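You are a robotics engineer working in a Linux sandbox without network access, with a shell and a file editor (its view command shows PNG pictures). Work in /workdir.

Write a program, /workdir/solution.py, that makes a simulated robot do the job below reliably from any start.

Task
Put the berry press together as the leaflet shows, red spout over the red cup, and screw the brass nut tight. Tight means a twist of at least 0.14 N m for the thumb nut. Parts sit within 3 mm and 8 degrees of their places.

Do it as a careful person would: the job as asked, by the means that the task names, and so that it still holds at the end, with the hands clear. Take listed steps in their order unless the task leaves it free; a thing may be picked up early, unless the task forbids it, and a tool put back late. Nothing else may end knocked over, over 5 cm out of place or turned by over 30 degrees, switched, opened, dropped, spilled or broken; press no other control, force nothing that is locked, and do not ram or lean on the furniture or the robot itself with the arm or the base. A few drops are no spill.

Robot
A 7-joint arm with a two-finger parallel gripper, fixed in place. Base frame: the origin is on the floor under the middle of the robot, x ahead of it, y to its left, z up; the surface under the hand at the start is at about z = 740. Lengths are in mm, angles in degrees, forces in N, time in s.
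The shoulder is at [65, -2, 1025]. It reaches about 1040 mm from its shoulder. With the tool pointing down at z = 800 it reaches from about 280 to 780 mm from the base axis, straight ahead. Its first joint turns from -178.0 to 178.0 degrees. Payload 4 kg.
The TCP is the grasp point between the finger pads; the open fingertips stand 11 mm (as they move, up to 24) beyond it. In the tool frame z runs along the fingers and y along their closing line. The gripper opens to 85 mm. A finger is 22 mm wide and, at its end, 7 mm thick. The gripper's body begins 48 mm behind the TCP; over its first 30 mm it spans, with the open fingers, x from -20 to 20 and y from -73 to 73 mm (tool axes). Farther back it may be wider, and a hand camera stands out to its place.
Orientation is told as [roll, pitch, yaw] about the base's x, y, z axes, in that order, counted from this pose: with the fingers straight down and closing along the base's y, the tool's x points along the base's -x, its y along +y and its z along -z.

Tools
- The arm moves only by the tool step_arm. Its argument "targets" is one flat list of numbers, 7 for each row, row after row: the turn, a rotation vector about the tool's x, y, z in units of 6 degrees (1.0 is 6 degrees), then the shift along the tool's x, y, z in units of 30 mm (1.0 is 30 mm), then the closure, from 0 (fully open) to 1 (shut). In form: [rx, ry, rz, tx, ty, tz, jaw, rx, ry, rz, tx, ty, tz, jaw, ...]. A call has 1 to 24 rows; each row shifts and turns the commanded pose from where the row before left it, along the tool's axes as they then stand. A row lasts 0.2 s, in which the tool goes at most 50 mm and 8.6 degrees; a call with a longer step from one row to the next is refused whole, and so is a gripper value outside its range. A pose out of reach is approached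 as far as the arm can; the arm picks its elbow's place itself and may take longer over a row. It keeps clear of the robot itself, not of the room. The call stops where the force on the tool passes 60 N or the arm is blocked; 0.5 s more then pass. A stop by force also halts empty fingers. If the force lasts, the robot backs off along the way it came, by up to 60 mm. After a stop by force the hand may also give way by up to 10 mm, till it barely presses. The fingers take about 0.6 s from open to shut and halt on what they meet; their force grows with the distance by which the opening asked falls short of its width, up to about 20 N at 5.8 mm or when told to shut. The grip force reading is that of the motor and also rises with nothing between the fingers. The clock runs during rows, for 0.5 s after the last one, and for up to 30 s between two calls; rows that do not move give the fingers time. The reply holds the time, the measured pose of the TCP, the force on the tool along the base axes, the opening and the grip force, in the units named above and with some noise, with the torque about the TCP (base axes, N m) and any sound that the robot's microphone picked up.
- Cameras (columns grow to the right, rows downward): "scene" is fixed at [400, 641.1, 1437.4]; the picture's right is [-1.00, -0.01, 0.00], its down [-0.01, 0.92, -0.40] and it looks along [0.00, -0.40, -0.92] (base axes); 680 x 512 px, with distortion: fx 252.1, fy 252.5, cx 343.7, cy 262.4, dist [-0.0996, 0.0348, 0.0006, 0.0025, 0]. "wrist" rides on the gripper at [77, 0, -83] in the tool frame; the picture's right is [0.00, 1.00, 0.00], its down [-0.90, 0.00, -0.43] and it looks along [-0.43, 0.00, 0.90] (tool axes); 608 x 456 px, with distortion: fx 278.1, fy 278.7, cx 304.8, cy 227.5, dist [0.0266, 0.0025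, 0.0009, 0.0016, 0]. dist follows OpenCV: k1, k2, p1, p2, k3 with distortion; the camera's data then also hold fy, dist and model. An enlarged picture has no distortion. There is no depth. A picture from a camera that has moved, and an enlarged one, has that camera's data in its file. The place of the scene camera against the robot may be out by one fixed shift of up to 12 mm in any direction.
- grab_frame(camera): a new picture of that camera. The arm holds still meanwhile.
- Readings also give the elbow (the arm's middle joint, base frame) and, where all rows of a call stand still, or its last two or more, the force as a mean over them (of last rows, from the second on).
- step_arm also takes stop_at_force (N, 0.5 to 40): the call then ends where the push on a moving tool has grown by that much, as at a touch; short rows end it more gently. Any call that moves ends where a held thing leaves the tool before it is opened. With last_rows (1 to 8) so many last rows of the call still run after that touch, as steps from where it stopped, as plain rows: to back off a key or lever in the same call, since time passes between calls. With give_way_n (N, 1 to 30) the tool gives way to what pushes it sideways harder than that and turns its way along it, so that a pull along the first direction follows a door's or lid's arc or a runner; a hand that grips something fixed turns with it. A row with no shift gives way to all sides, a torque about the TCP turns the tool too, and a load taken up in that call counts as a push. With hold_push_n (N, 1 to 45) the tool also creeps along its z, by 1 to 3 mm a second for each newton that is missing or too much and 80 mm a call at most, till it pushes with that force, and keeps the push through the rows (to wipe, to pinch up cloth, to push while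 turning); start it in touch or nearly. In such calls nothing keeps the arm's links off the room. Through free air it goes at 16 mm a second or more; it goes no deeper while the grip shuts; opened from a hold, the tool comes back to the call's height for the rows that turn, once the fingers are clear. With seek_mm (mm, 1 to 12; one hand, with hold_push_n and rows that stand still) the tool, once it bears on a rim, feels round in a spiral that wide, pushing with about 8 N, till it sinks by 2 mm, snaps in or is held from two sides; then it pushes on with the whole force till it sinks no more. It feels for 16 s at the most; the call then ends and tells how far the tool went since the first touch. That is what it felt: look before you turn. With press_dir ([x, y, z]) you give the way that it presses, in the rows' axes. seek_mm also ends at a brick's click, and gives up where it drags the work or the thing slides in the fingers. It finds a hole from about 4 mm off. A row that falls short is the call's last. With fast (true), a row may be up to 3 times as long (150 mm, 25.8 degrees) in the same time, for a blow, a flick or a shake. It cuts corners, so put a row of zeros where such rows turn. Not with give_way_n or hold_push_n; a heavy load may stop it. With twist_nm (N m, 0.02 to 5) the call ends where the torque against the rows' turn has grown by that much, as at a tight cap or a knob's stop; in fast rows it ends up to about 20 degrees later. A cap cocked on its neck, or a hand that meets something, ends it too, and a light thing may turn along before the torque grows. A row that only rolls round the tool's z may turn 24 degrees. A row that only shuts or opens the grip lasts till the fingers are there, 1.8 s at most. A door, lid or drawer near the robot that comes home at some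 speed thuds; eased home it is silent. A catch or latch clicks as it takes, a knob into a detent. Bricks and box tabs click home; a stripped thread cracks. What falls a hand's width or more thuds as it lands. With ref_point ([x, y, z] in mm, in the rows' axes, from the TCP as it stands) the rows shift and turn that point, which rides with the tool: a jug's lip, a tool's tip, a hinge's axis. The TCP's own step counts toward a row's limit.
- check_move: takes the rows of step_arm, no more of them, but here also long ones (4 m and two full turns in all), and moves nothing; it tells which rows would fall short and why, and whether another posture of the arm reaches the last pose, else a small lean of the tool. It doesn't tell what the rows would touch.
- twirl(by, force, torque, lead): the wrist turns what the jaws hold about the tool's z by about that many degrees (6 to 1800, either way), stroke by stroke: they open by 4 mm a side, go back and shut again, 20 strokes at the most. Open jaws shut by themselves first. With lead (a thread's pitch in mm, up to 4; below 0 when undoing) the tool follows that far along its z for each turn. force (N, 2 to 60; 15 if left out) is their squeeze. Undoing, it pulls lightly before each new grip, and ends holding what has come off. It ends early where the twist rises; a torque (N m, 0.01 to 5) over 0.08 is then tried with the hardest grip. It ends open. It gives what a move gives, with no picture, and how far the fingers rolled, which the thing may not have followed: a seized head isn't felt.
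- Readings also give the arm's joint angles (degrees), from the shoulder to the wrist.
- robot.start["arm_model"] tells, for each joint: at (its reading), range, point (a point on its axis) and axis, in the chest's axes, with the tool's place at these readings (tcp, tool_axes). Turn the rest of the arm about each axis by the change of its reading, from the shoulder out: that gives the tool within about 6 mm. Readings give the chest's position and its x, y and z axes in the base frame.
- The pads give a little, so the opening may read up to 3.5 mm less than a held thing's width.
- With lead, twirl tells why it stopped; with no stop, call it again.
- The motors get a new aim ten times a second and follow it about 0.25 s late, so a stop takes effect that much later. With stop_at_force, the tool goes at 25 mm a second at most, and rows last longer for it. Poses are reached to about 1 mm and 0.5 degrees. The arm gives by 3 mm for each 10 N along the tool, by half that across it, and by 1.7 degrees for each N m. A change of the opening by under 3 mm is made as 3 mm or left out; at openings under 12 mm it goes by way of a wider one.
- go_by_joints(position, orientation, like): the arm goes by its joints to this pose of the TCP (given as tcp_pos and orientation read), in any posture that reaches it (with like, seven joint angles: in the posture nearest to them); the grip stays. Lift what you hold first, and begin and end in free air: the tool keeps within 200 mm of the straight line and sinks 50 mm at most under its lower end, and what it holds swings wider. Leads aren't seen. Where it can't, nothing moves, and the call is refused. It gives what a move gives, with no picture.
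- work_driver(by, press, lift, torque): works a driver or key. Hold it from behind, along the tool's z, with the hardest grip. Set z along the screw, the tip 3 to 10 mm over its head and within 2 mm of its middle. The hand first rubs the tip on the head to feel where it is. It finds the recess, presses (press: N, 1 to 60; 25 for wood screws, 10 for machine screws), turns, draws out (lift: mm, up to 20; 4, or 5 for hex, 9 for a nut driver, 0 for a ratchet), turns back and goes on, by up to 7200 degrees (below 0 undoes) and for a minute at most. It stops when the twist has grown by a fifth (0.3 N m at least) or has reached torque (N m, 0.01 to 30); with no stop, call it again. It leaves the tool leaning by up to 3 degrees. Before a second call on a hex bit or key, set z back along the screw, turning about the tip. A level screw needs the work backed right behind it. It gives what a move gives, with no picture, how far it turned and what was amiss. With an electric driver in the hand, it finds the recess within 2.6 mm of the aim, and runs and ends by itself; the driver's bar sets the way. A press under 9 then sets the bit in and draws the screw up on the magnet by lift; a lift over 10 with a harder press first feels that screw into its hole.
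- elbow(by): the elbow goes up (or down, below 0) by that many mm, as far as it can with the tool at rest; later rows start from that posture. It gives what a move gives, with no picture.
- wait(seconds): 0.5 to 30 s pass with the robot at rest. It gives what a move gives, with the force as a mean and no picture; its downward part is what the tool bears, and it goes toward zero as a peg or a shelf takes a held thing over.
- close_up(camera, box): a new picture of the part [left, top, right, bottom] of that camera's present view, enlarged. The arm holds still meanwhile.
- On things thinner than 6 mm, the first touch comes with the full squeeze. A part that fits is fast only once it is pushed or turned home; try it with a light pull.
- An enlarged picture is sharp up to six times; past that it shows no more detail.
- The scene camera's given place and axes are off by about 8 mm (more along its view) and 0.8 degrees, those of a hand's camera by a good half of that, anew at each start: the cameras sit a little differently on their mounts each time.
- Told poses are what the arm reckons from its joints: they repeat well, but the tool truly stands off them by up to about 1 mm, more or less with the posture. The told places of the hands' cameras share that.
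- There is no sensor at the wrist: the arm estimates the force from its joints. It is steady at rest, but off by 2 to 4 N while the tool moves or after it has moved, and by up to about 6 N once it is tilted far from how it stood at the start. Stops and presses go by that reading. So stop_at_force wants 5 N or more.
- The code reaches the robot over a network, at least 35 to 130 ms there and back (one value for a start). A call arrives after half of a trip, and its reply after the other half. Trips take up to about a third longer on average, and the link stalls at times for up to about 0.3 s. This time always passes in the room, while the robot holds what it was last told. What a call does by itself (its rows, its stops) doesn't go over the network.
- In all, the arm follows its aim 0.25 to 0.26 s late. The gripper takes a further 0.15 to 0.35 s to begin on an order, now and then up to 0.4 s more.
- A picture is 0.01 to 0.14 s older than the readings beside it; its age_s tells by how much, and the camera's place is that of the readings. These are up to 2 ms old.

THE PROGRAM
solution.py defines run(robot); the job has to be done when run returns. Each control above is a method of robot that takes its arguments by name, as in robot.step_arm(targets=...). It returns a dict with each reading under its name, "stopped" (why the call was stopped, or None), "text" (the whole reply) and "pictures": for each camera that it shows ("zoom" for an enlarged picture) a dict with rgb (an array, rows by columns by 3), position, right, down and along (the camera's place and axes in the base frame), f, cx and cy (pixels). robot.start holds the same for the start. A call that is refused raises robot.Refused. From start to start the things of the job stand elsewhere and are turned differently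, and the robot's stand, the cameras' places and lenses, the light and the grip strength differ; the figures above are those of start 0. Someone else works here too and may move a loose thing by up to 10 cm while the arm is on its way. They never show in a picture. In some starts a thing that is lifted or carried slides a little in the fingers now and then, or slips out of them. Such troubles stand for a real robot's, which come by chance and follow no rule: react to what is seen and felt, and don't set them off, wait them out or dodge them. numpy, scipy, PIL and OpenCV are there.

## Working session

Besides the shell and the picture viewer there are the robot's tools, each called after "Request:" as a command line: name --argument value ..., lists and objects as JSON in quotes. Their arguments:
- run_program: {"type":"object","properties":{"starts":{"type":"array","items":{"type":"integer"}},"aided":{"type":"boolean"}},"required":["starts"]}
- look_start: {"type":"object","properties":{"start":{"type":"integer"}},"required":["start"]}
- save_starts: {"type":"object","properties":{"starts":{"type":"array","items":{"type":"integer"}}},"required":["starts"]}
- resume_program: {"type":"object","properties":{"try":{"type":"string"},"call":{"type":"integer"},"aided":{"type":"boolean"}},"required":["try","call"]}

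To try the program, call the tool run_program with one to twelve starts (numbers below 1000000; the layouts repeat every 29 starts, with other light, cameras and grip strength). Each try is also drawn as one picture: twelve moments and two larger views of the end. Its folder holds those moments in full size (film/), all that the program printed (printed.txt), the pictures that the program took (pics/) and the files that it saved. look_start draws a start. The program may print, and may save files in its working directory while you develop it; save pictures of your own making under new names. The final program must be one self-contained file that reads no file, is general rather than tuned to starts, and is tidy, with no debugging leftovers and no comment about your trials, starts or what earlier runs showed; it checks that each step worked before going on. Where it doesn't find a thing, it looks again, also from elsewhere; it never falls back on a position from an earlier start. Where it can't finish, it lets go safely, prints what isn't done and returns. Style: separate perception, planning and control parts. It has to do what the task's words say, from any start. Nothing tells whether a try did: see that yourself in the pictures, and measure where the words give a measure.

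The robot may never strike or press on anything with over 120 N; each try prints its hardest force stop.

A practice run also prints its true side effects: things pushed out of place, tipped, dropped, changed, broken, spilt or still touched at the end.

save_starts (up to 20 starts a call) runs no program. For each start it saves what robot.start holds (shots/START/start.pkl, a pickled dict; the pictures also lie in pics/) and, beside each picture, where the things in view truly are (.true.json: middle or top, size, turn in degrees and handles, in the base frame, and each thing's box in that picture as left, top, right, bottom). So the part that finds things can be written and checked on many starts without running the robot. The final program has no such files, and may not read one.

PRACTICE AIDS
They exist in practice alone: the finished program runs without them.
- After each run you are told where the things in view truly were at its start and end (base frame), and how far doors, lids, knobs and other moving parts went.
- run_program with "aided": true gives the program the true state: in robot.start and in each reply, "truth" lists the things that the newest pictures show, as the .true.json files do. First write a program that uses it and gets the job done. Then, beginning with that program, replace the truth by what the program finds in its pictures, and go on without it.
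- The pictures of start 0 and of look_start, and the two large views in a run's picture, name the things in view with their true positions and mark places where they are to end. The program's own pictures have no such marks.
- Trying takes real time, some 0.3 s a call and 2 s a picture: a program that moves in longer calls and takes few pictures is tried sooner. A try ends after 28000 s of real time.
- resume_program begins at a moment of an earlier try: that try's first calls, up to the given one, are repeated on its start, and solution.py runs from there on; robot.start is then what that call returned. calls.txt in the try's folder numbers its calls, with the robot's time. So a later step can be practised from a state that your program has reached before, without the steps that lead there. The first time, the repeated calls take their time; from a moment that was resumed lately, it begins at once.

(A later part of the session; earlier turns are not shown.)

```bash
cd /workdir; ls; wc -l src/*; cat src/00_head.py src/10_mesh.py src/15_shapes.py src/17_parts.py
```

```text
dev
pics
runs
shots
solution.py
src
start0
view
  105 src/00_head.py
   80 src/10_mesh.py
   93 src/15_shapes.py
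   31 src/17_parts.py
  173 src/20_view.py
  100 src/25_fit.py
   35 src/30_calibrate.py
  164 src/32_detect.py
   97 src/40_reach.py
  229 src/42_plan.py
  103 src/44_seats.py
  144 src/60_arm.py
  122 src/70_scout.py
  225 src/80_job.py
 1701 total
"""Assembles the berry press in the leaflet's order and tightens its thumb nut.

The file has five parts: geometry (frames and the shapes of the parts), perception (finding and
measuring the parts in pictures), planning (reach, clearance, choice of grips), control (moving
the arm and the gripper) and the job itself. Lengths are in mm, angles in degrees.
"""
import itertools
from contextlib import suppress
from dataclasses import dataclass, replace
from functools import cache, cached_property

import cv2
import numpy as np
from scipy import ndimage
from scipy.optimize import least_squares
from scipy.spatial import cKDTree
from scipy.spatial.transform import Rotation

# ======================================================================================
# Geometry
# ======================================================================================

X, Y, Z = np.eye(3)
TOOL_DOWN = np.diag([-1.0, 1.0, -1.0])


def unit(v):
    return v / np.maximum(np.linalg.norm(v, axis=-1, keepdims=True), 1e-9)


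def wrap(angle, period=360.0):
    return (angle + period / 2) % period - period / 2


def frame(position=(0, 0, 0), axes=None):
    pose = np.eye(4)
    pose[:3, 3] = position
    if axes is not None:
        pose[:3, :3] = axes
    return pose


def shift(x=0.0, y=0.0, z=0.0):
    return frame((x, y, z))


def turn(axis, angle):
    return frame(axes=Rotation.from_rotvec(np.asarray(axis, float) * angle, degrees=True).as_matrix())


def twist(vector):
    """The pose for three shifts followed by a rotation vector."""
    return frame(vector[:3], Rotation.from_rotvec(vector[3:], degrees=True).as_matrix())


def untwist(pose):
    return np.r_[pose[:3, 3], Rotation.from_matrix(pose[:3, :3]).as_rotvec(degrees=True)]


def inverse(pose):
    return frame(-pose[:3, :3].T @ pose[:3, 3], pose[:3, :3].T)


def apply(pose, points):
    return np.asarray(points, float) @ pose[:3, :3].T + pose[:3, 3]


def bearing(vector):
    return float(np.degrees(np.arctan2(vector[1], vector[0])))


def heading(angle):
    return np.array([np.cos(np.radians(angle)), np.sin(np.radians(angle)), 0.0])


def angle_between(a, b):
    return float(np.degrees(np.arccos(np.clip(unit(a) @ unit(b), -1, 1))))


def tilt(pose):
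    return angle_between(pose[:3, 2], Z)


def aligned(pose, direction, pivot=(0, 0, 0)):
    """The pose turned the least about its own point `pivot` so that its z is `direction`."""
    axis = unit(np.cross(pose[:3, 2], direction))
    centre = frame(apply(pose, pivot))
    return centre @ turn(axis, angle_between(pose[:3, 2], direction)) @ inverse(centre) @ pose


def between(a, b, share):
    rotation = untwist(inverse(a) @ b)[3:]
    return frame(a[:3, 3] + share * (b[:3, 3] - a[:3, 3]), (a @ turn(rotation, share))[:3, :3])


def separation(a, b):
    """Distance and angle between two poses."""
    step = untwist(inverse(a) @ b)
    return float(np.linalg.norm(step[:3])), float(np.linalg.norm(step[3:]))



def tool_pose(reading):
    spin = Rotation.from_euler("xyz", reading["orientation"], degrees=True)
    return frame(reading["tcp_pos"], spin.as_matrix() @ TOOL_DOWN)

class Mesh:
    """Quadrilaterals with a colour each, and the edges between them that a picture may show."""

    FIELDS = ("faces", "normals", "colours", "edges", "sides", "creased")

    def __init__(self, *arrays):
        self.faces, self.normals, self.colours, self.edges, self.sides, self.creased = arrays

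    def __add__(self, other):
        return Mesh(*(np.concatenate([getattr(self, f), getattr(other, f)]) for f in self.FIELDS))

    def at(self, pose):
        spin = pose[:3, :3].T
        return Mesh(apply(pose, self.faces), self.normals @ spin, self.colours,
                    apply(pose, self.edges), self.sides @ spin, self.creased)

    def blank(self):
        """The same surface, hiding what is behind it but with no edges to look for."""
        return Mesh(self.faces, self.normals, self.colours, self.edges[:0], self.sides[:0], self.creased[:0])

    def scatter(self, spacing):
        """Points spread evenly over the surface, with the index of the face of each."""
        a, b, c, d = self.faces.transpose(1, 0, 2)
        area = np.linalg.norm(np.cross(c - a, d - b), axis=1) / 2
        rng = np.random.default_rng(0)
        index = rng.choice(len(area), int(6 * area.sum() / spacing ** 2) + 50, p=area / area.sum())
        u, v = rng.random((2, len(index), 1))
        points = (a[index] * (1 - u) + b[index] * u) * (1 - v) + (d[index] * (1 - u) + c[index] * u) * v
        keep = np.unique(np.floor(points / spacing), axis=0, return_index=True)[1]
        return points[keep], index[keep]


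def loft(loops, colours):
    """The surface through closed loops that run anticlockwise and rise along its outside."""
    loops = np.asarray(loops, float)
    following = np.roll(loops, -1, axis=1)
    faces = np.stack([loops[:-1], following[:-1], following[1:], loops[1:]], axis=2)
    normals = unit(np.cross(faces[:, :, 2] - faces[:, :, 0], faces[:, :, 3] - faces[:, :, 1]))
    paint = np.broadcast_to(np.reshape(colours, (-1, 1)), faces.shape[:2])
    edges = np.concatenate([faces[1:, :, :2].reshape(-1, 2, 3), faces[:, :, ::3].reshape(-1, 2, 3)])
    sides = np.concatenate([np.stack([normals[:-1], normals[1:]], axis=2).reshape(-1, 2, 3),
                            np.stack([np.roll(normals, 1, axis=1), normals], axis=2).reshape(-1, 2, 3)])
    creased = np.sum(sides[:, 0] * sides[:, 1], axis=1) < np.cos(np.radians(35))
    repainted = (paint[:-1] != paint[1:]).ravel()
    creased[:len(repainted)] |= repainted
    return Mesh(faces.reshape(-1, 4, 3), normals.reshape(-1, 3), paint.ravel(), edges, sides, creased)


def circle(radius, z, count=48):
    return np.array([radius * heading(a) + z * Z for a in np.arange(count) * 360 / count])


def lathe(profile, colours, count=48):
    return loft([circle(radius, z, count) for radius, z in profile], colours)


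def rectangle(x, y, z):
    return np.array([[x, y, z], [-x, y, z], [-x, -y, z], [x, -y, z]], float)


def rounded(x, y, radius, z):
    corners = rectangle(x - radius, y - radius, z)
    return np.array([corner + radius * heading(90 * i + a) for i, corner in enumerate(corners)
                     for a in np.linspace(0, 90, 7)])


def box(low, high, colour):
    x, y, z = (np.array(high, float) - low) / 2
    loops = [rectangle(0, 0, -z), rectangle(x, y, -z), rectangle(x, y, z), rectangle(0, 0, z)]
    return loft(loops, colour).at(frame((np.array(high, float) + low) / 2))


def pipe(path, radius, colour):
    """A round pipe along (x, z) points, shut at its far end."""
    points = np.array([[x, 0, z] for x, z in path], float)
    rings = [apply(aligned(frame(p), way), circle(radius, 0, 16))
             for p, way in zip(points, unit(np.gradient(points, axis=0)))]
    return loft(rings + [np.tile(points[-1], (16, 1))], colour)


GREEN, RED, CREAM, DARK, BRASS, BIRCH, WOOD, STEEL, CLEAR, GAUZE = range(10)
RING_X = 90.0
ROD_TOP = 227.5
CAMERA = np.array([77.0, 0, -83])


def rod_shape(bottom):
    return lathe([(4, bottom), (4, ROD_TOP - 2.5), (2.9, ROD_TOP), (0, ROD_TOP)], STEEL, 24)


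def foot_shape():
    """Origin under the rod, x towards the juice ring, the key on the -y side."""
    plate = loft([rounded(128, 62, 30, 0), rounded(128, 62, 30, 13), rounded(126, 60, 28, 15),
                  rounded(0, 0, 0, 15)], GREEN)
    ring = lathe([(29, 14), (29, 20), (27, 20), (27, 14)], GREEN, 32)
    column = lathe([(46, 14), (46, 15), (31, 29), (29, 39), (31, 64), (40, 79), (40, 92), (38, 94), (0, 94)], GREEN)
    key = loft([rectangle(6.5, 4, 76.5), rectangle(6.5, 4, 87), rectangle(5, 2.5, 90), rectangle(0, 0, 90)], BRASS)
    return plate + ring.at(shift(RING_X)) + ring.at(shift(-RING_X)) + column + rod_shape(93) + key.at(shift(y=-43))


def cup_shape(colour):
    """Its floor lies in shade and shows no edge."""
    wall = lathe([(0, 0), (24.5, 0), (27.7, 58), (26, 58), (22.4, 3)], colour)
    return wall + lathe([(22.4, 3), (0, 3)], colour).blank()


def bowl_shape():
    """The red spout points along x."""
    body = lathe([(4.6, 16), (4.6, 12), (41, 12), (41, 0), (46, 0), (46, 16), (46, 66), (43.6, 66), (42.4, 16), (4.6, 16),
                  (4.6, 12)], [CREAM] * 5 + [CLEAR] * 3 + [CREAM] * 2)
    return body + pipe([(44, 25), (74, 21), (84, 11)], 6, RED) + pipe([(-44, 30), (-75, 22), (-83, 13)], 9, CREAM)


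def sieve_shape():
    return lathe([(4.7, 3), (4.7, 0), (19.5, 0), (20.5, 3), (40, 40), (42, 40), (42, 68), (39.4, 68), (39.4, 40),
                  (18.8, 3), (4.7, 3), (4.7, 0)], [RED] * 3 + [GAUZE] + [RED] * 4 + [GAUZE] + [RED] * 2)


def square_shape():
    """The auger's driving end, in the auger's frame."""
    return loft([rectangle(7, 7, 93), rectangle(7, 7, 106), rectangle(5.8, 5.8, 108), rectangle(0, 0, 108)], STEEL)


def auger_shape():
    """Only what looks the same from all sides has edges."""
    core = lathe([(0, 0), (10.5, 0), (26, 43), (11, 56), (11, 94), (0, 94)], DARK, 40)
    flight = lathe([(11, 4), (15, 6), (28, 36), (25, 39)], DARK, 24).blank()
    return core + flight + square_shape().blank() + lathe([(4.5, 108.1), (4.4, 108.1), (4.4, 108)], STEEL, 24)


def hopper_shape():
    funnel = lathe([(34, 8), (34, 0), (38, 0), (38.6, 5), (57, 30.6), (53.4, 30.6), (34, 8), (34, 0)], CREAM)
    return funnel + lathe([(11.4, 9.5), (11.4, 0), (16, 0), (16, 9.5), (11.4, 9.5), (11.4, 0)], CREAM, 32)


def crank_shape():
    """Origin under the socket, the arm along x."""
    socket = loft([rectangle(s, s, z) for s, z in ((7.3, 16), (7.3, 0), (12.9, 0), (12.9, 16), (7.3, 16), (7.3, 0))], STEEL)
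    knob = lathe([(5, 5), (11.8, 22), (11.8, 39), (10.6, 43), (7, 45), (0, 45)], WOOD, 24)
    return socket + box((12, -8, 0), (93, 8, 5), STEEL) + knob.at(shift(84.7))


def nut_shape():
    return lathe([(4.2, 19), (4.2, 0), (9.2, 0), (9.2, 6), (14.7, 6), (14.7, 16.9), (13.5, 19), (4.2, 19), (4.2, 0)], BRASS, 32)


def board_shape():
    """The drying board with its peg."""
    return box((-55, -30, 0), (55, 30, 12), BIRCH) + lathe([(3, 11), (3, 47), (0, 47)], BIRCH, 12).at(shift(-22))


def fingertip_reach(opening):
    """How far the fingertips stand beyond the TCP; they swing outward as they shut."""
    return float(np.sqrt(57.5 ** 2 - (opening / 2 - 5.5) ** 2)) - 33.0


def hand_shape(opening):
    """The gripper, its camera and the wrist, in the tool frame."""
    tip, y = fingertip_reach(opening), opening / 2
    knuckle = np.array([0, 55 + opening * 0.085, -64 - opening * 0.275])
    finger = box((-11, y, tip - 38), (11, y + 7.5, tip), DARK) + box((-8, y + 7, tip - 45), (8, y + 14, tip - 4), DARK)
    for start, end, width in (((0, y + 8, tip - 42), (0, y + 26, tip - 51), 14), ((0, y + 26, tip - 51), knuckle, 14),
                              ((0, y + 8, tip - 44), (0, 13, -78), 20)):
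        way = np.array(end, float) - start
        link = box((-width, -6, -5), (width, 6, np.linalg.norm(way) + 5), DARK)
        finger += link.at(frame(start) @ turn(X, -np.degrees(np.arctan2(way[1], way[2]))))
    palm = loft([rectangle(30, 42, -90), rectangle(20, 40, -78), rectangle(16, 26, -48), rectangle(0, 0, -48)], DARK)
    wrist = lathe([(47, -360), (47, -150), (39, -125), (39, -80), (0, -80)], DARK, 12)
    fittings = box((-60, -20, -120), (-36, 20, -72), DARK) + box((38, -47, -175), (82, 47, -125), DARK)
    camera = box((-17, -17, -32), (17, 17, -1), DARK).at(frame(CAMERA) @ turn(Y, -25.5))
    return finger + finger.at(turn(Z, 180)) + palm + wrist + fittings, camera



class Part:
    """A kind of thing: its shape, the ways it can rest on the table, and how clearly its edges show."""

    def __init__(self, name, mesh, is_round, lies=(), clarity=1.0):
        self.name, self.mesh, self.is_round, self.clarity = name, mesh, is_round, clarity
        self.points, self.point_faces = mesh.scatter(3.0)
        self.middle = (self.points.min(axis=0) + self.points.max(axis=0)) / 2
        self.radius = np.linalg.norm(self.points - self.middle, axis=1).max()
        self.rests = []
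        for lie in (np.eye(4), *lies):
            lie = lie @ frame(-self.middle)
            lie = shift(z=-apply(lie, self.points)[:, 2].min()) @ lie
            yaws = [0] if is_round and abs(lie[2, 2]) > 0.99 else range(0, 360, 15)
            self.rests += [turn(Z, yaw) @ lie for yaw in yaws]


FOOT = Part("foot", foot_shape(), False)
BOARD = Part("drying board", board_shape(), False)
PULP_CUP = Part("pulp cup", cup_shape(CREAM), True, clarity=0.92)
JUICE_CUP = Part("juice cup", cup_shape(RED), True)
BOWL = Part("bowl", bowl_shape(), False, clarity=0.9)
SIEVE = Part("sieve", sieve_shape(), True, clarity=0.9)
AUGER = Part("auger", auger_shape(), True, [turn(Y, 67), turn(Y, 109)])
HOPPER = Part("hopper", hopper_shape(), True)
CRANK = Part("crank", crank_shape(), False)
NUT = Part("nut", nut_shape(), True, clarity=1.1)
ROD = Part("rod", rod_shape(ROD_TOP - 25), True)
SQUARE = Part("auger's square", square_shape(), False)
CUPS = (PULP_CUP, JUICE_CUP)
```

```bash
cd /workdir; cat src/20_view.py src/25_fit.py src/30_calibrate.py src/32_detect.py
```

```text
# ======================================================================================
# Perception
# ======================================================================================

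TINT_OF = np.array([GREEN, RED, CREAM, DARK, BRASS, BIRCH, -1, CREAM, CREAM, -1])


def ramp(value, zero, one):
    return np.clip((value - zero) / (one - zero), 0, 1)


def tint_maps(rgb):
    """How well each pixel matches the colours GREEN to WOOD, from 0 to 1; WOOD is the table top's."""
    r, g, b = np.log(cv2.GaussianBlur(rgb.astype(np.float32), (0, 0), 0.8) + 8).transpose(2, 0, 1)
    warm, yellow = r - g, g - b
    woody = (np.abs(warm - 0.3) < 0.12) & (np.abs(yellow - 0.38) < 0.2)
    wood = [np.median(v[woody]) if woody.mean() > 0.1 else usual for v, usual in ((warm, 0.26), (yellow, 0.32), (g, 4.5))]
    share = (warm * wood[0] + yellow * wood[1]) / (wood[0] ** 2 + wood[1] ** 2)
    stray = np.hypot(warm - share * wood[0], yellow - share * wood[1])
    light = g - wood[2]
    grey = ramp(share, 0.65, 0.45) * ramp(share, -0.6, -0.4) * ramp(stray, 0.2, 0.13)
    return np.dstack([ramp(warm, -0.08, -0.18) * ramp(yellow, 0.6, 0.45) * ramp(yellow, -0.1, 0),
                      ramp(warm - 0.6 * yellow, 0.22, 0.38),
                      grey * ramp(light, -0.35, 0.15),
                      grey * ramp(light, 0.25, -0.1),
                      ramp(yellow - warm, 0.2, 0.36) * ramp(warm, -0.1, 0.05),
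                      ramp(share, 0.35, 0.55) * ramp(stray, 0.2, 0.14) * ramp(light, 0.2, 0.45),
                      ramp(share, 0.4, 0.6) * ramp(share, 2.1, 1.8) * ramp(stray, 0.15, 0.1)]).astype(np.float32)


class View:
    """A picture with its camera; a hand camera's told pose is corrected by the shared `mount`.

    `screens` are meshes that may hide what is looked for, the robot's own hand first."""

    def __init__(self, picture, mount, screens=()):
        self.rgb = np.asarray(picture["rgb"])
        self.size = np.array(self.rgb.shape[1::-1])
        self.focal = np.array([picture["f"], picture.get("fy", picture["f"])], float)
        self.centre = np.array([picture["cx"], picture["cy"]], float)
        self.distortion = np.array(picture.get("dist", np.zeros(5)), float)
        axes = np.array([picture[key] for key in ("right", "down", "along")], float).T
        self.told = frame(picture["position"], Rotation.from_matrix(axes).as_matrix())
        self.mount, self.screens, self.edge_fields = mount, list(screens), {}
        self.smooth = np.sqrt(cv2.GaussianBlur(self.rgb.astype(np.float32), (0, 0), 0.8) + 8) * 16

    @property
    def pose(self):
        return self.told @ self.mount

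    @cached_property
    def tints(self):
        return tint_maps(self.rgb)

    @cached_property
    def unscreened(self):
        """1 where the picture isn't covered by the robot's own hand."""
        return 1 - self.silhouette(self.screens[:1], 5)

    def edge_field(self, blur):
        """Edge strength times (cos, sin) of twice the edge's direction, spread over about `blur` pixels."""
        level = round(2 * np.log2(max(blur, 0.7)))
        if level not in self.edge_fields:
            dx, dy = (cv2.Sobel(self.smooth, cv2.CV_32F, *order, scale=0.125) for order in ((1, 0), (0, 1)))
            xx, xy, yy = (dx * dx).sum(axis=2), (dx * dy).sum(axis=2), (dy * dy).sum(axis=2)
            field = np.dstack([xx - yy, 2 * xy]) / (xx + yy + 30)[..., None]
            self.edge_fields[level] = cv2.GaussianBlur(field, (0, 0), 2 ** (level / 2))
        return self.edge_fields[level]

    def silhouette(self, meshes, margin):
        """1 where the meshes lie in the picture, grown by `margin` pixels."""
        mask = np.zeros(self.rgb.shape[:2], np.uint8)
        for mesh in meshes:
            ahead = apply(inverse(self.pose), mesh.faces)[..., 2].min(axis=1) > 10
            for corners in self.project(mesh.faces[ahead]):
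                cv2.fillConvexPoly(mask, corners.round().astype(np.int32), 1)
        return cv2.dilate(mask, np.ones((2 * margin + 1,) * 2, np.uint8)).astype(np.float32)

    def project(self, points, pose=None):
        local = apply(inverse(self.pose if pose is None else pose), points)
        x, y = np.moveaxis(np.clip(local[..., :2] / np.maximum(local[..., 2:], 1.0), -2, 2), -1, 0)
        k1, k2, p1, p2, _ = self.distortion
        r2 = x * x + y * y
        gain = 1 + k1 * r2 + k2 * r2 * r2
        bent = [x * gain + 2 * p1 * x * y + p2 * (r2 + 2 * x * x), y * gain + 2 * p2 * x * y + p1 * (r2 + 2 * y * y)]
        return np.stack(bent, axis=-1) * self.focal + self.centre

    def rays(self, pixels):
        """The directions of these pixels in the camera's own frame."""
        matrix = np.array([[self.focal[0], 0, self.centre[0]], [0, self.focal[1], self.centre[1]], [0, 0, 1]])
        flat = cv2.undistortPoints(np.asarray(pixels, float).reshape(-1, 1, 2), matrix, self.distortion)[:, 0]
        return unit(np.c_[flat, np.ones(len(flat))])

    def on_level(self, pixels, z):
        """Where the rays through these pixels reach the height z."""
        rays = self.rays(pixels) @ self.pose[:3, :3].T
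        return self.pose[:3, 3] + rays * ((z - self.pose[2, 3]) / np.minimum(rays[:, 2:], -1e-3))

    def contains(self, pixels, margin=2):
        return np.all((pixels >= margin) & (pixels < self.size - 1 - margin), axis=-1)

    def scale(self, point):
        """Pixels per mm at a point."""
        return self.focal[0] / max((point - self.pose[:3, 3]) @ self.pose[:3, 2], 1.0)

    def sample(self, image, pixels, border=cv2.BORDER_REPLICATE):
        grid = pixels.astype(np.float32).reshape(len(pixels), -1, 2)
        values = cv2.remap(image, grid, None, cv2.INTER_LINEAR, borderMode=border)
        return values.reshape(pixels.shape[:-1] + image.shape[2:])


def hidden(points, eye, meshes):
    """Which points lie behind an opaque face of the meshes, seen from the eye."""
    rays = (points - eye).astype(np.float32)
    result = np.zeros(len(points), bool)
    for mesh in meshes:
        corners = mesh.faces - eye
        depth = np.sum(corners[:, 0] * mesh.normals, axis=1)
        front = (depth < 0) & (mesh.colours != CLEAR)
        corners, depth = corners[front], depth[front].astype(np.float32)
        walls = np.cross(corners, np.roll(corners, -1, axis=1)).astype(np.float32)
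        behind = rays @ mesh.normals[front].T.astype(np.float32) < depth - 0.3
        for k in range(4):
            behind &= rays @ walls[:, k].T <= 0
        result |= behind.any(axis=1)
    return result


def visible_edges(mesh, pose, view, count=500):
    """Points on the creases and outlines that the view shows, and their directions (own frame)."""
    eye = view.pose[:3, 3]
    own_eye = apply(inverse(pose), eye)
    facing = np.einsum("ijk,ik->ij", mesh.sides, own_eye - mesh.edges.mean(axis=1)) > 0
    edges = mesh.edges[(facing[:, 0] != facing[:, 1]) | (mesh.creased & facing.any(axis=1))]
    way = edges[:, 1] - edges[:, 0]
    ends = view.project(apply(pose, edges))
    lengths = np.linalg.norm(ends[:, 1] - ends[:, 0], axis=1) * view.contains(ends, -view.size[0] / 3).any(axis=1)
    marks = np.r_[0, np.cumsum(lengths)]
    spots = np.linspace(0, marks[-1], min(count, int(marks[-1] / 2)) + 2)[1:-1]
    index = np.searchsorted(marks, spots) - 1
    points = edges[index, 0] + way[index] * ((spots - marks[index]) / lengths[index])[:, None]
    world = apply(pose, points)
    keep = view.contains(view.project(world), 4) & ~hidden(points, own_eye, [mesh]) & ~hidden(world, eye, view.screens)
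    return points[keep], unit(way[index])[keep]


def edge_normals(view, pose, points, ways):
    pixels = view.project(apply(pose, points))
    along = unit(view.project(apply(pose, points + 0.2 * ways)) - pixels)
    return pixels, along[:, ::-1] * (1, -1)


def edge_profile(view, pixels, normals, reach):
    """The strength of the edges that cross each normal, from -reach to reach pixels."""
    steps = np.arange(-reach - 1, reach + 2)[None, :, None]
    along = normals[:, None, ::-1] * (1, -1)
    line = pixels[:, None] + steps * normals[:, None]
    colours = sum(view.sample(view.smooth, line + k * along) for k in (-3, -1.5, 0, 1.5, 3)) / 5
    return np.linalg.norm(colours[:, 2:] - colours[:, :-2], axis=2) / 2


def edge_candidates(view, pixels, normals, reach, count=4):
    """Offsets along each normal of its strongest edges, and their weights from 0 to 1."""
    strength = edge_profile(view, pixels, normals, int(reach) + 2)
    left, middle, right = strength[:, :-2], strength[:, 1:-1], strength[:, 2:]
    peaks = np.where((middle > left) & (middle >= right) & (middle > 1.5), middle, 0)
    offsets = np.arange(middle.shape[1]) - middle.shape[1] // 2 \
        + 0.5 * (left - right) / np.minimum(left - 2 * middle + right, -1e-6)
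    best = np.argsort(-peaks, axis=1)[:, :count]
    peaks = np.take_along_axis(peaks, best, axis=1)
    return np.take_along_axis(offsets, best, axis=1), peaks / (peaks + 6)


@dataclass
class Fit:
    pose: np.ndarray
    score: float
    colour: float = 1.0

    @property
    def quality(self):
        return self.score * self.colour ** 0.25


def edge_merits(mesh, pose, views, anchor):
    """A function that rates steps (shifts and turns in the frame `anchor`) by the edges they land on."""
    tracks = []
    for view in views:
        points, ways = visible_edges(mesh, pose, view, 260)
        if len(points):
            normals = edge_normals(view, pose, points, ways)[1]
            double = np.c_[normals[:, 0] ** 2 - normals[:, 1] ** 2, 2 * normals[:, 0] * normals[:, 1]]
            tracks.append((view, apply(inverse(anchor) @ pose, points), double))

    def merits(steps, blur):
        spins = Rotation.from_rotvec(steps[:, 3:], degrees=True).as_matrix()
        merit = np.zeros(len(steps))
        for view, points, double in tracks:
            pixels = view.project(apply(anchor, points @ spins.transpose(0, 2, 1) + steps[:, None, :3]))
            response = view.sample(view.edge_field(blur * view.scale(anchor[:3, 3])), pixels)
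            merit += np.sum(response * double, axis=(1, 2)) / max(len(points), 100)
        return merit
    return merits


def glance(mesh, pose, views):
    """A quick rating of a pose that may be a few mm out."""
    steps = np.random.default_rng(1).normal(size=(400, 6)) * (2.5, 2.5, 2.5, 0, 0, 0)
    return edge_merits(mesh, pose, views, frame(apply(pose, mesh.faces).mean(axis=(0, 1))))(steps, 1.0).max()


def search_poses(mesh, pose, views, anchor, spread):
    """A few distinct poses that lay the mesh's edges on the pictures' edges.

    The pose is varied in the frame `anchor`, by about `spread` (three shifts, three turns)."""
    rng, merits = np.random.default_rng(1), edge_merits(mesh, pose, views, anchor)
    leaders, width = np.zeros((1, 6)), spread
    for blur in max(spread[:3].max(), 1.5) * np.array([0.45, 0.3, 0.18, 0.1]):
        steps = np.vstack([leaders, leaders[rng.integers(len(leaders), size=800)] + rng.normal(size=(800, 6)) * width])
        leaders, width = steps[np.argsort(-merits(steps, blur))[:25]], width * 0.45
    distinct = []
    for step in leaders:
        if len(distinct) < 2 and all(np.max(np.abs(step - other) / (spread + 1e-6)) > 0.3 for other in distinct):
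            distinct.append(step)
    return [anchor @ twist(step) @ inverse(anchor) @ pose for step in distinct]


def match_edges(view, pose, points, ways, tolerance):
    """For each edge point: pixel, normal, offset in pixels to the likeliest picture edge, and weight."""
    pixels, normals = edge_normals(view, pose, points, ways)
    sigma = max(tolerance * view.scale(pose[:3, 3]), 0.9)
    offsets, weights = edge_candidates(view, pixels, normals, 2.5 * sigma)
    weights = weights * np.exp(-0.5 * (offsets / sigma) ** 2)
    return pixels, normals, offsets[np.arange(len(offsets)), weights.argmax(axis=1)], weights.max(axis=1)


def edge_score(mesh, pose, tracks):
    """The share of the mesh's edges that the pictures show; its outline counts most, as glare can hide the rest."""
    found, worth = [], []
    for view, points, ways in tracks:
        pixels, normals, _, weights = match_edges(view, pose, points, ways, 0.45)
        body = view.silhouette([mesh.at(pose)], 0)
        found.append(np.minimum(weights / 0.45, 1))
        worth.append(1 - 0.65 * view.sample(body, pixels + 3 * normals) * view.sample(body, pixels - 3 * normals))
    return float(np.average(np.concatenate(found), weights=np.concatenate(worth)))


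def refine_pose(mesh, pose, views, anchor, spread):
    """Least-squares fit of the mesh's edges to those of the pictures."""
    nudges = [anchor @ twist(0.01 * row) @ inverse(anchor) for row in np.eye(6)]
    stiffness, tracks = np.diag(0.3 / np.maximum(spread, 1e-4) ** 2), []
    for count, tolerance in enumerate((1.2, 0.9, 0.7, 0.5, 0.4, 0.3, 0.3)):
        if count % 3 == 0:
            tracks = [(view, *visible_edges(mesh, pose, view)) for view in views]
            tracks = [track for track in tracks if len(track[1]) > 20]
        if not tracks:
            return Fit(pose, 0.0)
        matrix, vector = stiffness.copy(), np.zeros(6)
        for view, points, ways in tracks:
            pixels, normals, offsets, weights = match_edges(view, pose, points, ways, tolerance)
            slopes = np.array([np.sum((view.project(apply(nudge @ pose, points)) - pixels) * normals, axis=1) / 0.01
                               for nudge in nudges])
            matrix += (slopes * weights) @ slopes.T
            vector += (slopes * weights) @ offsets
        pose = anchor @ twist(np.clip(np.linalg.solve(matrix, vector), -spread, spread)) @ inverse(anchor) @ pose
    return Fit(pose, edge_score(mesh, pose, tracks))


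def fit_pose(mesh, pose, views, anchor, spread):
    starts = [pose] + search_poses(mesh, pose, views, anchor, spread)
    return max((refine_pose(mesh, start, views, anchor, spread) for start in starts), key=lambda fit: fit.score)



def ray_gaps(mount, first, second, rays, other_rays):
    """By how many pixels' worth pairs of rays miss each other, and whether they meet at a fair range."""
    a, b = first.told @ mount, second.told @ mount
    rays, other_rays, baseline = rays @ a[:3, :3].T, other_rays @ b[:3, :3].T, (b - a)[:3, 3]
    normals = np.cross(rays, other_rays)
    spread = np.linalg.norm(normals, axis=1) + 1e-9
    ranges = np.array([np.sum(np.cross(baseline, r) * normals, axis=1) / spread ** 2 for r in (rays, other_rays)])
    gaps = normals @ baseline / spread / (0.4 + 0.0008 * np.linalg.norm(ranges, axis=0))
    return gaps, (spread > 0.05) & np.all((ranges > 150) & (ranges < 1200), axis=0)


def calibrate(views):
    """The correction to the hand camera's told pose under which the features of the views agree best."""
    detector, features, pairs = cv2.SIFT_create(1500, contrastThreshold=0.015), [], []
    for view in views:
        spots, looks = detector.detectAndCompute(cv2.cvtColor(view.rgb, cv2.COLOR_RGB2GRAY), None)
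        features.append((view, view.rays(np.array([spot.pt for spot in spots]) - 0.25), looks))
    for (first, rays, looks), (second, other_rays, other_looks) in itertools.combinations(features, 2):
        matches = np.array([(best.queryIdx, best.trainIdx) for best, next_best in
                            cv2.BFMatcher().knnMatch(looks, other_looks, k=2)
                            if best.distance < 0.75 * next_best.distance], int).reshape(-1, 2)
        rays, other_rays = rays[matches[:, 0]], other_rays[matches[:, 1]]
        gaps, fair = ray_gaps(np.eye(4), first, second, rays, other_rays)
        fair &= np.abs(gaps) < 25
        pairs.append((first, second, rays[fair], other_rays[fair]))

    def misfit(vector):
        return np.concatenate([ray_gaps(twist(vector), *pair)[0] for pair in pairs] + [vector / (5, 5, 10, 0.6, 0.6, 0.6)])

    vector = np.zeros(6)
    for tolerance in (5, 2, 1, 0.5):
        vector = least_squares(misfit, vector, loss="cauchy", f_scale=tolerance).x
    return twist(vector)


SURE, FAIR, LIKELY, DOUBTFUL = 0.8, 0.67, 0.55, 0.4


class Volume:
    """The colours that the views see through each cell of the space over the table."""

    CELL, LAYER = 4.0, 10.0

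    def __init__(self, views, centre, half_width, layers=13):
        line = np.arange(-half_width, half_width, self.CELL)
        x, y = np.meshgrid(centre[0] + line, centre[1] + line)
        self.ground = np.dstack([x, y, np.full_like(x, centre[2])])
        self.tints = np.zeros((layers, *x.shape, BIRCH + 1), np.float32)
        self.seen = np.zeros((layers, *x.shape, 1), np.float32)
        for view in views:
            image = np.dstack([view.tints[..., :BIRCH + 1], np.ones_like(view.unscreened)]) * view.unscreened[..., None]
            for layer in range(layers):
                values = view.sample(image, view.project(self.ground + (layer + 0.5) * self.LAYER * Z), cv2.BORDER_CONSTANT)
                self.tints[layer] += values[..., :-1]
                self.seen[layer] += values[..., -1:]
        self.tints /= np.maximum(self.seen, min(len(views), 2))

    def response(self, points, tint):
        """The mean of a colour at the points, for each place on the table that they might be moved to."""
        cells = np.round(points[:, :2] / self.CELL).astype(int)
        layers = np.clip(points[:, 2] // self.LAYER, 0, len(self.tints) - 1).astype(int)
        reach, total = np.abs(cells).max(), 0
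        for layer in np.unique(layers):
            kernel = np.zeros((2 * reach + 1,) * 2, np.float32)
            np.add.at(kernel, tuple((cells[layers == layer, ::-1] + reach).T), 1 / len(points))
            total += cv2.filter2D(self.tints[layer, ..., tint], -1, kernel, borderType=cv2.BORDER_CONSTANT)
        return total

    def candidates(self, part, count):
        """The likeliest poses of a part: its colours must fill its shape and end at its outline."""
        best, choice = np.full(self.ground.shape[:2], -1.0), np.zeros(self.ground.shape[:2], int)
        tints = TINT_OF[part.mesh.colours[part.point_faces]]
        weights = {tint: np.sqrt(np.sum(tints == tint)) for tint in set(tints) - {-1}}
        main = max(weights, key=weights.get)
        for index, rest in enumerate(part.rests):
            points = apply(rest, part.points)
            shown = part.mesh.normals[part.point_faces] @ rest[2, :3] > -0.3
            merit = sum(weight * self.response(points[shown & (tints == tint)], tint) for tint, weight in weights.items())
            merit = merit / sum(weights.values()) - 1.3 * self.response(surroundings(points), main)
            choice[merit > best] = index
            best = np.maximum(best, merit)
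        peaks = np.argwhere((best == cv2.dilate(best, np.ones((9, 9), np.uint8))) & (best > 0.05))
        peaks = sorted(map(tuple, peaks), key=lambda cell: -best[cell])[:count]
        return [frame(self.ground[cell]) @ part.rests[choice[cell]] for cell in peaks]


def surroundings(points):
    """Points on a belt round a shape, a little clear of it as seen from above."""
    belt = (points[:, None] + 10 * circle(1, 0, 8)).reshape(-1, 3)
    return belt[cKDTree(points[:, :2]).query(belt[:, :2])[0] > 7]


def colour_match(part, pose, views):
    """How well the colours of the part's visible surface agree with the pictures, from 0 to 1."""
    every = max(len(part.points) // 500, 1)
    own, faces = part.points[::every], part.point_faces[::every]
    points, tints, found = apply(pose, own), TINT_OF[part.mesh.colours[faces]], {}
    for view in views:
        eye, pixels = view.pose[:3, 3], view.project(points)
        own_eye = apply(inverse(pose), eye)
        shown = (np.sum(unit(own_eye - own) * part.mesh.normals[faces], axis=1) > 0.2) & view.contains(pixels) & (tints >= 0)
        shown[shown] = ~hidden(own[shown], own_eye, [part.mesh]) & ~hidden(points[shown], eye, view.screens)
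        for tint in set(tints[shown]):
            found.setdefault(tint, []).extend(view.sample(view.tints[..., tint], pixels[shown & (tints == tint)]))
    weights = [np.sqrt(len(values)) for values in found.values()]
    return float(np.average([np.mean(values) for values in found.values()], weights=weights)) if found else 0.0


def best_views(views, point, count):
    """The views that show a point largest, well inside the picture and clear of the hand."""
    def worth(view):
        pixel = view.project(point[None])
        return view.scale(point) * view.contains(pixel, 25)[0] * view.sample(view.unscreened, pixel).item() \
            * (unit(point - view.pose[:3, 3]) @ view.pose[:3, 2]) ** 2
    return sorted((view for view in views if worth(view) > 0), key=worth, reverse=True)[:count]


def measure(part, pose, views, slack, lean=0.0, spin=0.0, pivot=None):
    """Fits a part whose pose may be out by `slack` mm, `lean` degrees of tilt and `spin` of yaw."""
    slack = np.broadcast_to(slack, 3)
    anchor = frame(apply(pose, part.middle) if pivot is None else pivot, pose[:3, :3] if part.is_round and lean else None)
    spread = np.r_[slack, lean, lean, 0 if part.is_round and (lean or abs(pose[2, 2]) > 0.99) else spin]
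    fit = fit_pose(part.mesh, pose, views, anchor, spread)
    if part is BOWL and spin > 2:
        turned = [refine_pose(part.mesh, fit.pose @ turn(Z, yaw), views, anchor, spread) for yaw in (-12, -7, -3, 3, 7, 12)]
        fit = best_of([fit] + turned)
    return Fit(fit.pose, fit.score / part.clarity, colour_match(part, fit.pose, views))


def detect(part, volume, views, count):
    """Fits at the places where the part may be, the best first."""
    fits = []
    for pose in volume.candidates(part, count):
        near = best_views(views, apply(pose, part.middle), 4)
        if near:
            fit = measure(part, pose, near, (3, 3, 6), spin=6)
            fit.score *= 1 - 0.08 * (min(len(views), 4) - len(near))
            fits.append(fit)
    return sorted(fits, key=lambda fit: -fit.quality)


def carve(views, known, centre, half_width):
    """Points on whatever else stands on the table: where hardly any view sees the top or a known mesh."""
    line, heights = np.arange(-half_width, half_width, 6.0), np.arange(6, 290, 8.0)
    cells = np.stack(np.meshgrid(heights, line, line, indexing="ij")[::-1], axis=-1) + centre
    votes = 0
    for view in views:
        bare = np.maximum(view.tints[..., WOOD], view.silhouette(known, 3))
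        image = np.dstack([1 - bare, np.ones_like(bare)]) * view.unscreened[..., None]
        votes += view.sample(image, view.project(cells), cv2.BORDER_CONSTANT)
    possible = votes[..., 0] >= 0.75 * votes[..., 1]
    solid = ndimage.binary_opening(possible & (votes[..., 1] > 1.5), np.ones((2, 2, 2)))
    solid = ndimage.binary_propagation(solid & (heights < 25)[:, None, None], mask=solid)
    solid = ndimage.binary_propagation(solid, np.ones((3, 1, 1)), mask=possible)
    return cells[solid & ~ndimage.binary_erosion(solid)]


def orientations(part, pose):
    """Poses about the same middle for all the ways in which the part might lie or lean."""
    spins = part.rests if not part.is_round else [np.eye(4), turn(Y, 180)] + [
        turn(Z, yaw) @ turn(Y, slope) for slope in (25, 45, 67, 90, 112) for yaw in range(0, 360, 30)]
    return [frame(apply(pose, part.middle), spin[:3, :3]) @ frame(-part.middle) for spin in spins]


def best_of(fits):
    return max(fits, key=lambda fit: fit.quality)


def identify(part, pose, views, gap):
    """Fits a part that is near `pose` but may be turned in any way; the worse the fits, the more ways are tried.

    `gap` tells how far points are from anything that could bear them: a part neither floats nor readily overturns."""
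    def belief(fit):
        return fit.quality - tilt(fit.pose) / 3600 - max(gap(apply(fit.pose, part.points)) - 5, 0) / 60

    expected = other = measure(part, pose, views, 4, lean=4, spin=5)
    if belief(expected) < SURE:
        guesses = sorted(orientations(part, pose), key=lambda guess: -glance(part.mesh, guess, views))
        fits = [measure(part, guess, views, 3, lean=8, spin=8) for guess in guesses[:5]]
        if max(map(belief, [expected, *fits])) < FAIR:
            fits += [measure(part, guess, views, 3, lean=8, spin=8) for guess in guesses[5:]]
        other = max(fits, key=belief)
        other = max(other, measure(part, other.pose, views, 1.5, lean=3, spin=3), key=belief)
    return other if belief(other) > belief(expected) + 0.04 else expected


def follow_in_hand(part, pose, view, tool):
    """Fits a part that may have slid in the jaws or swung about their closing line."""
    pinch = tool[:3, 3]
    fit = measure(part, pose, [view], 1.5, lean=3, spin=3, pivot=pinch)
    if fit.quality < SURE:
        fit = best_of([fit, measure(part, pose, [view], 5, lean=10, spin=8, pivot=pinch)])
    if fit.quality < FAIR:
        swung = [tool @ turn(Y, angle) @ inverse(tool) @ pose for angle in (-45, -30, -15, 15, 30, 45)]
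        other = best_of(measure(part, guess, [view], 5, lean=6, spin=6, pivot=pinch) for guess in swung)
        fit = other if other.quality > fit.quality + 0.08 else fit
    return fit
```

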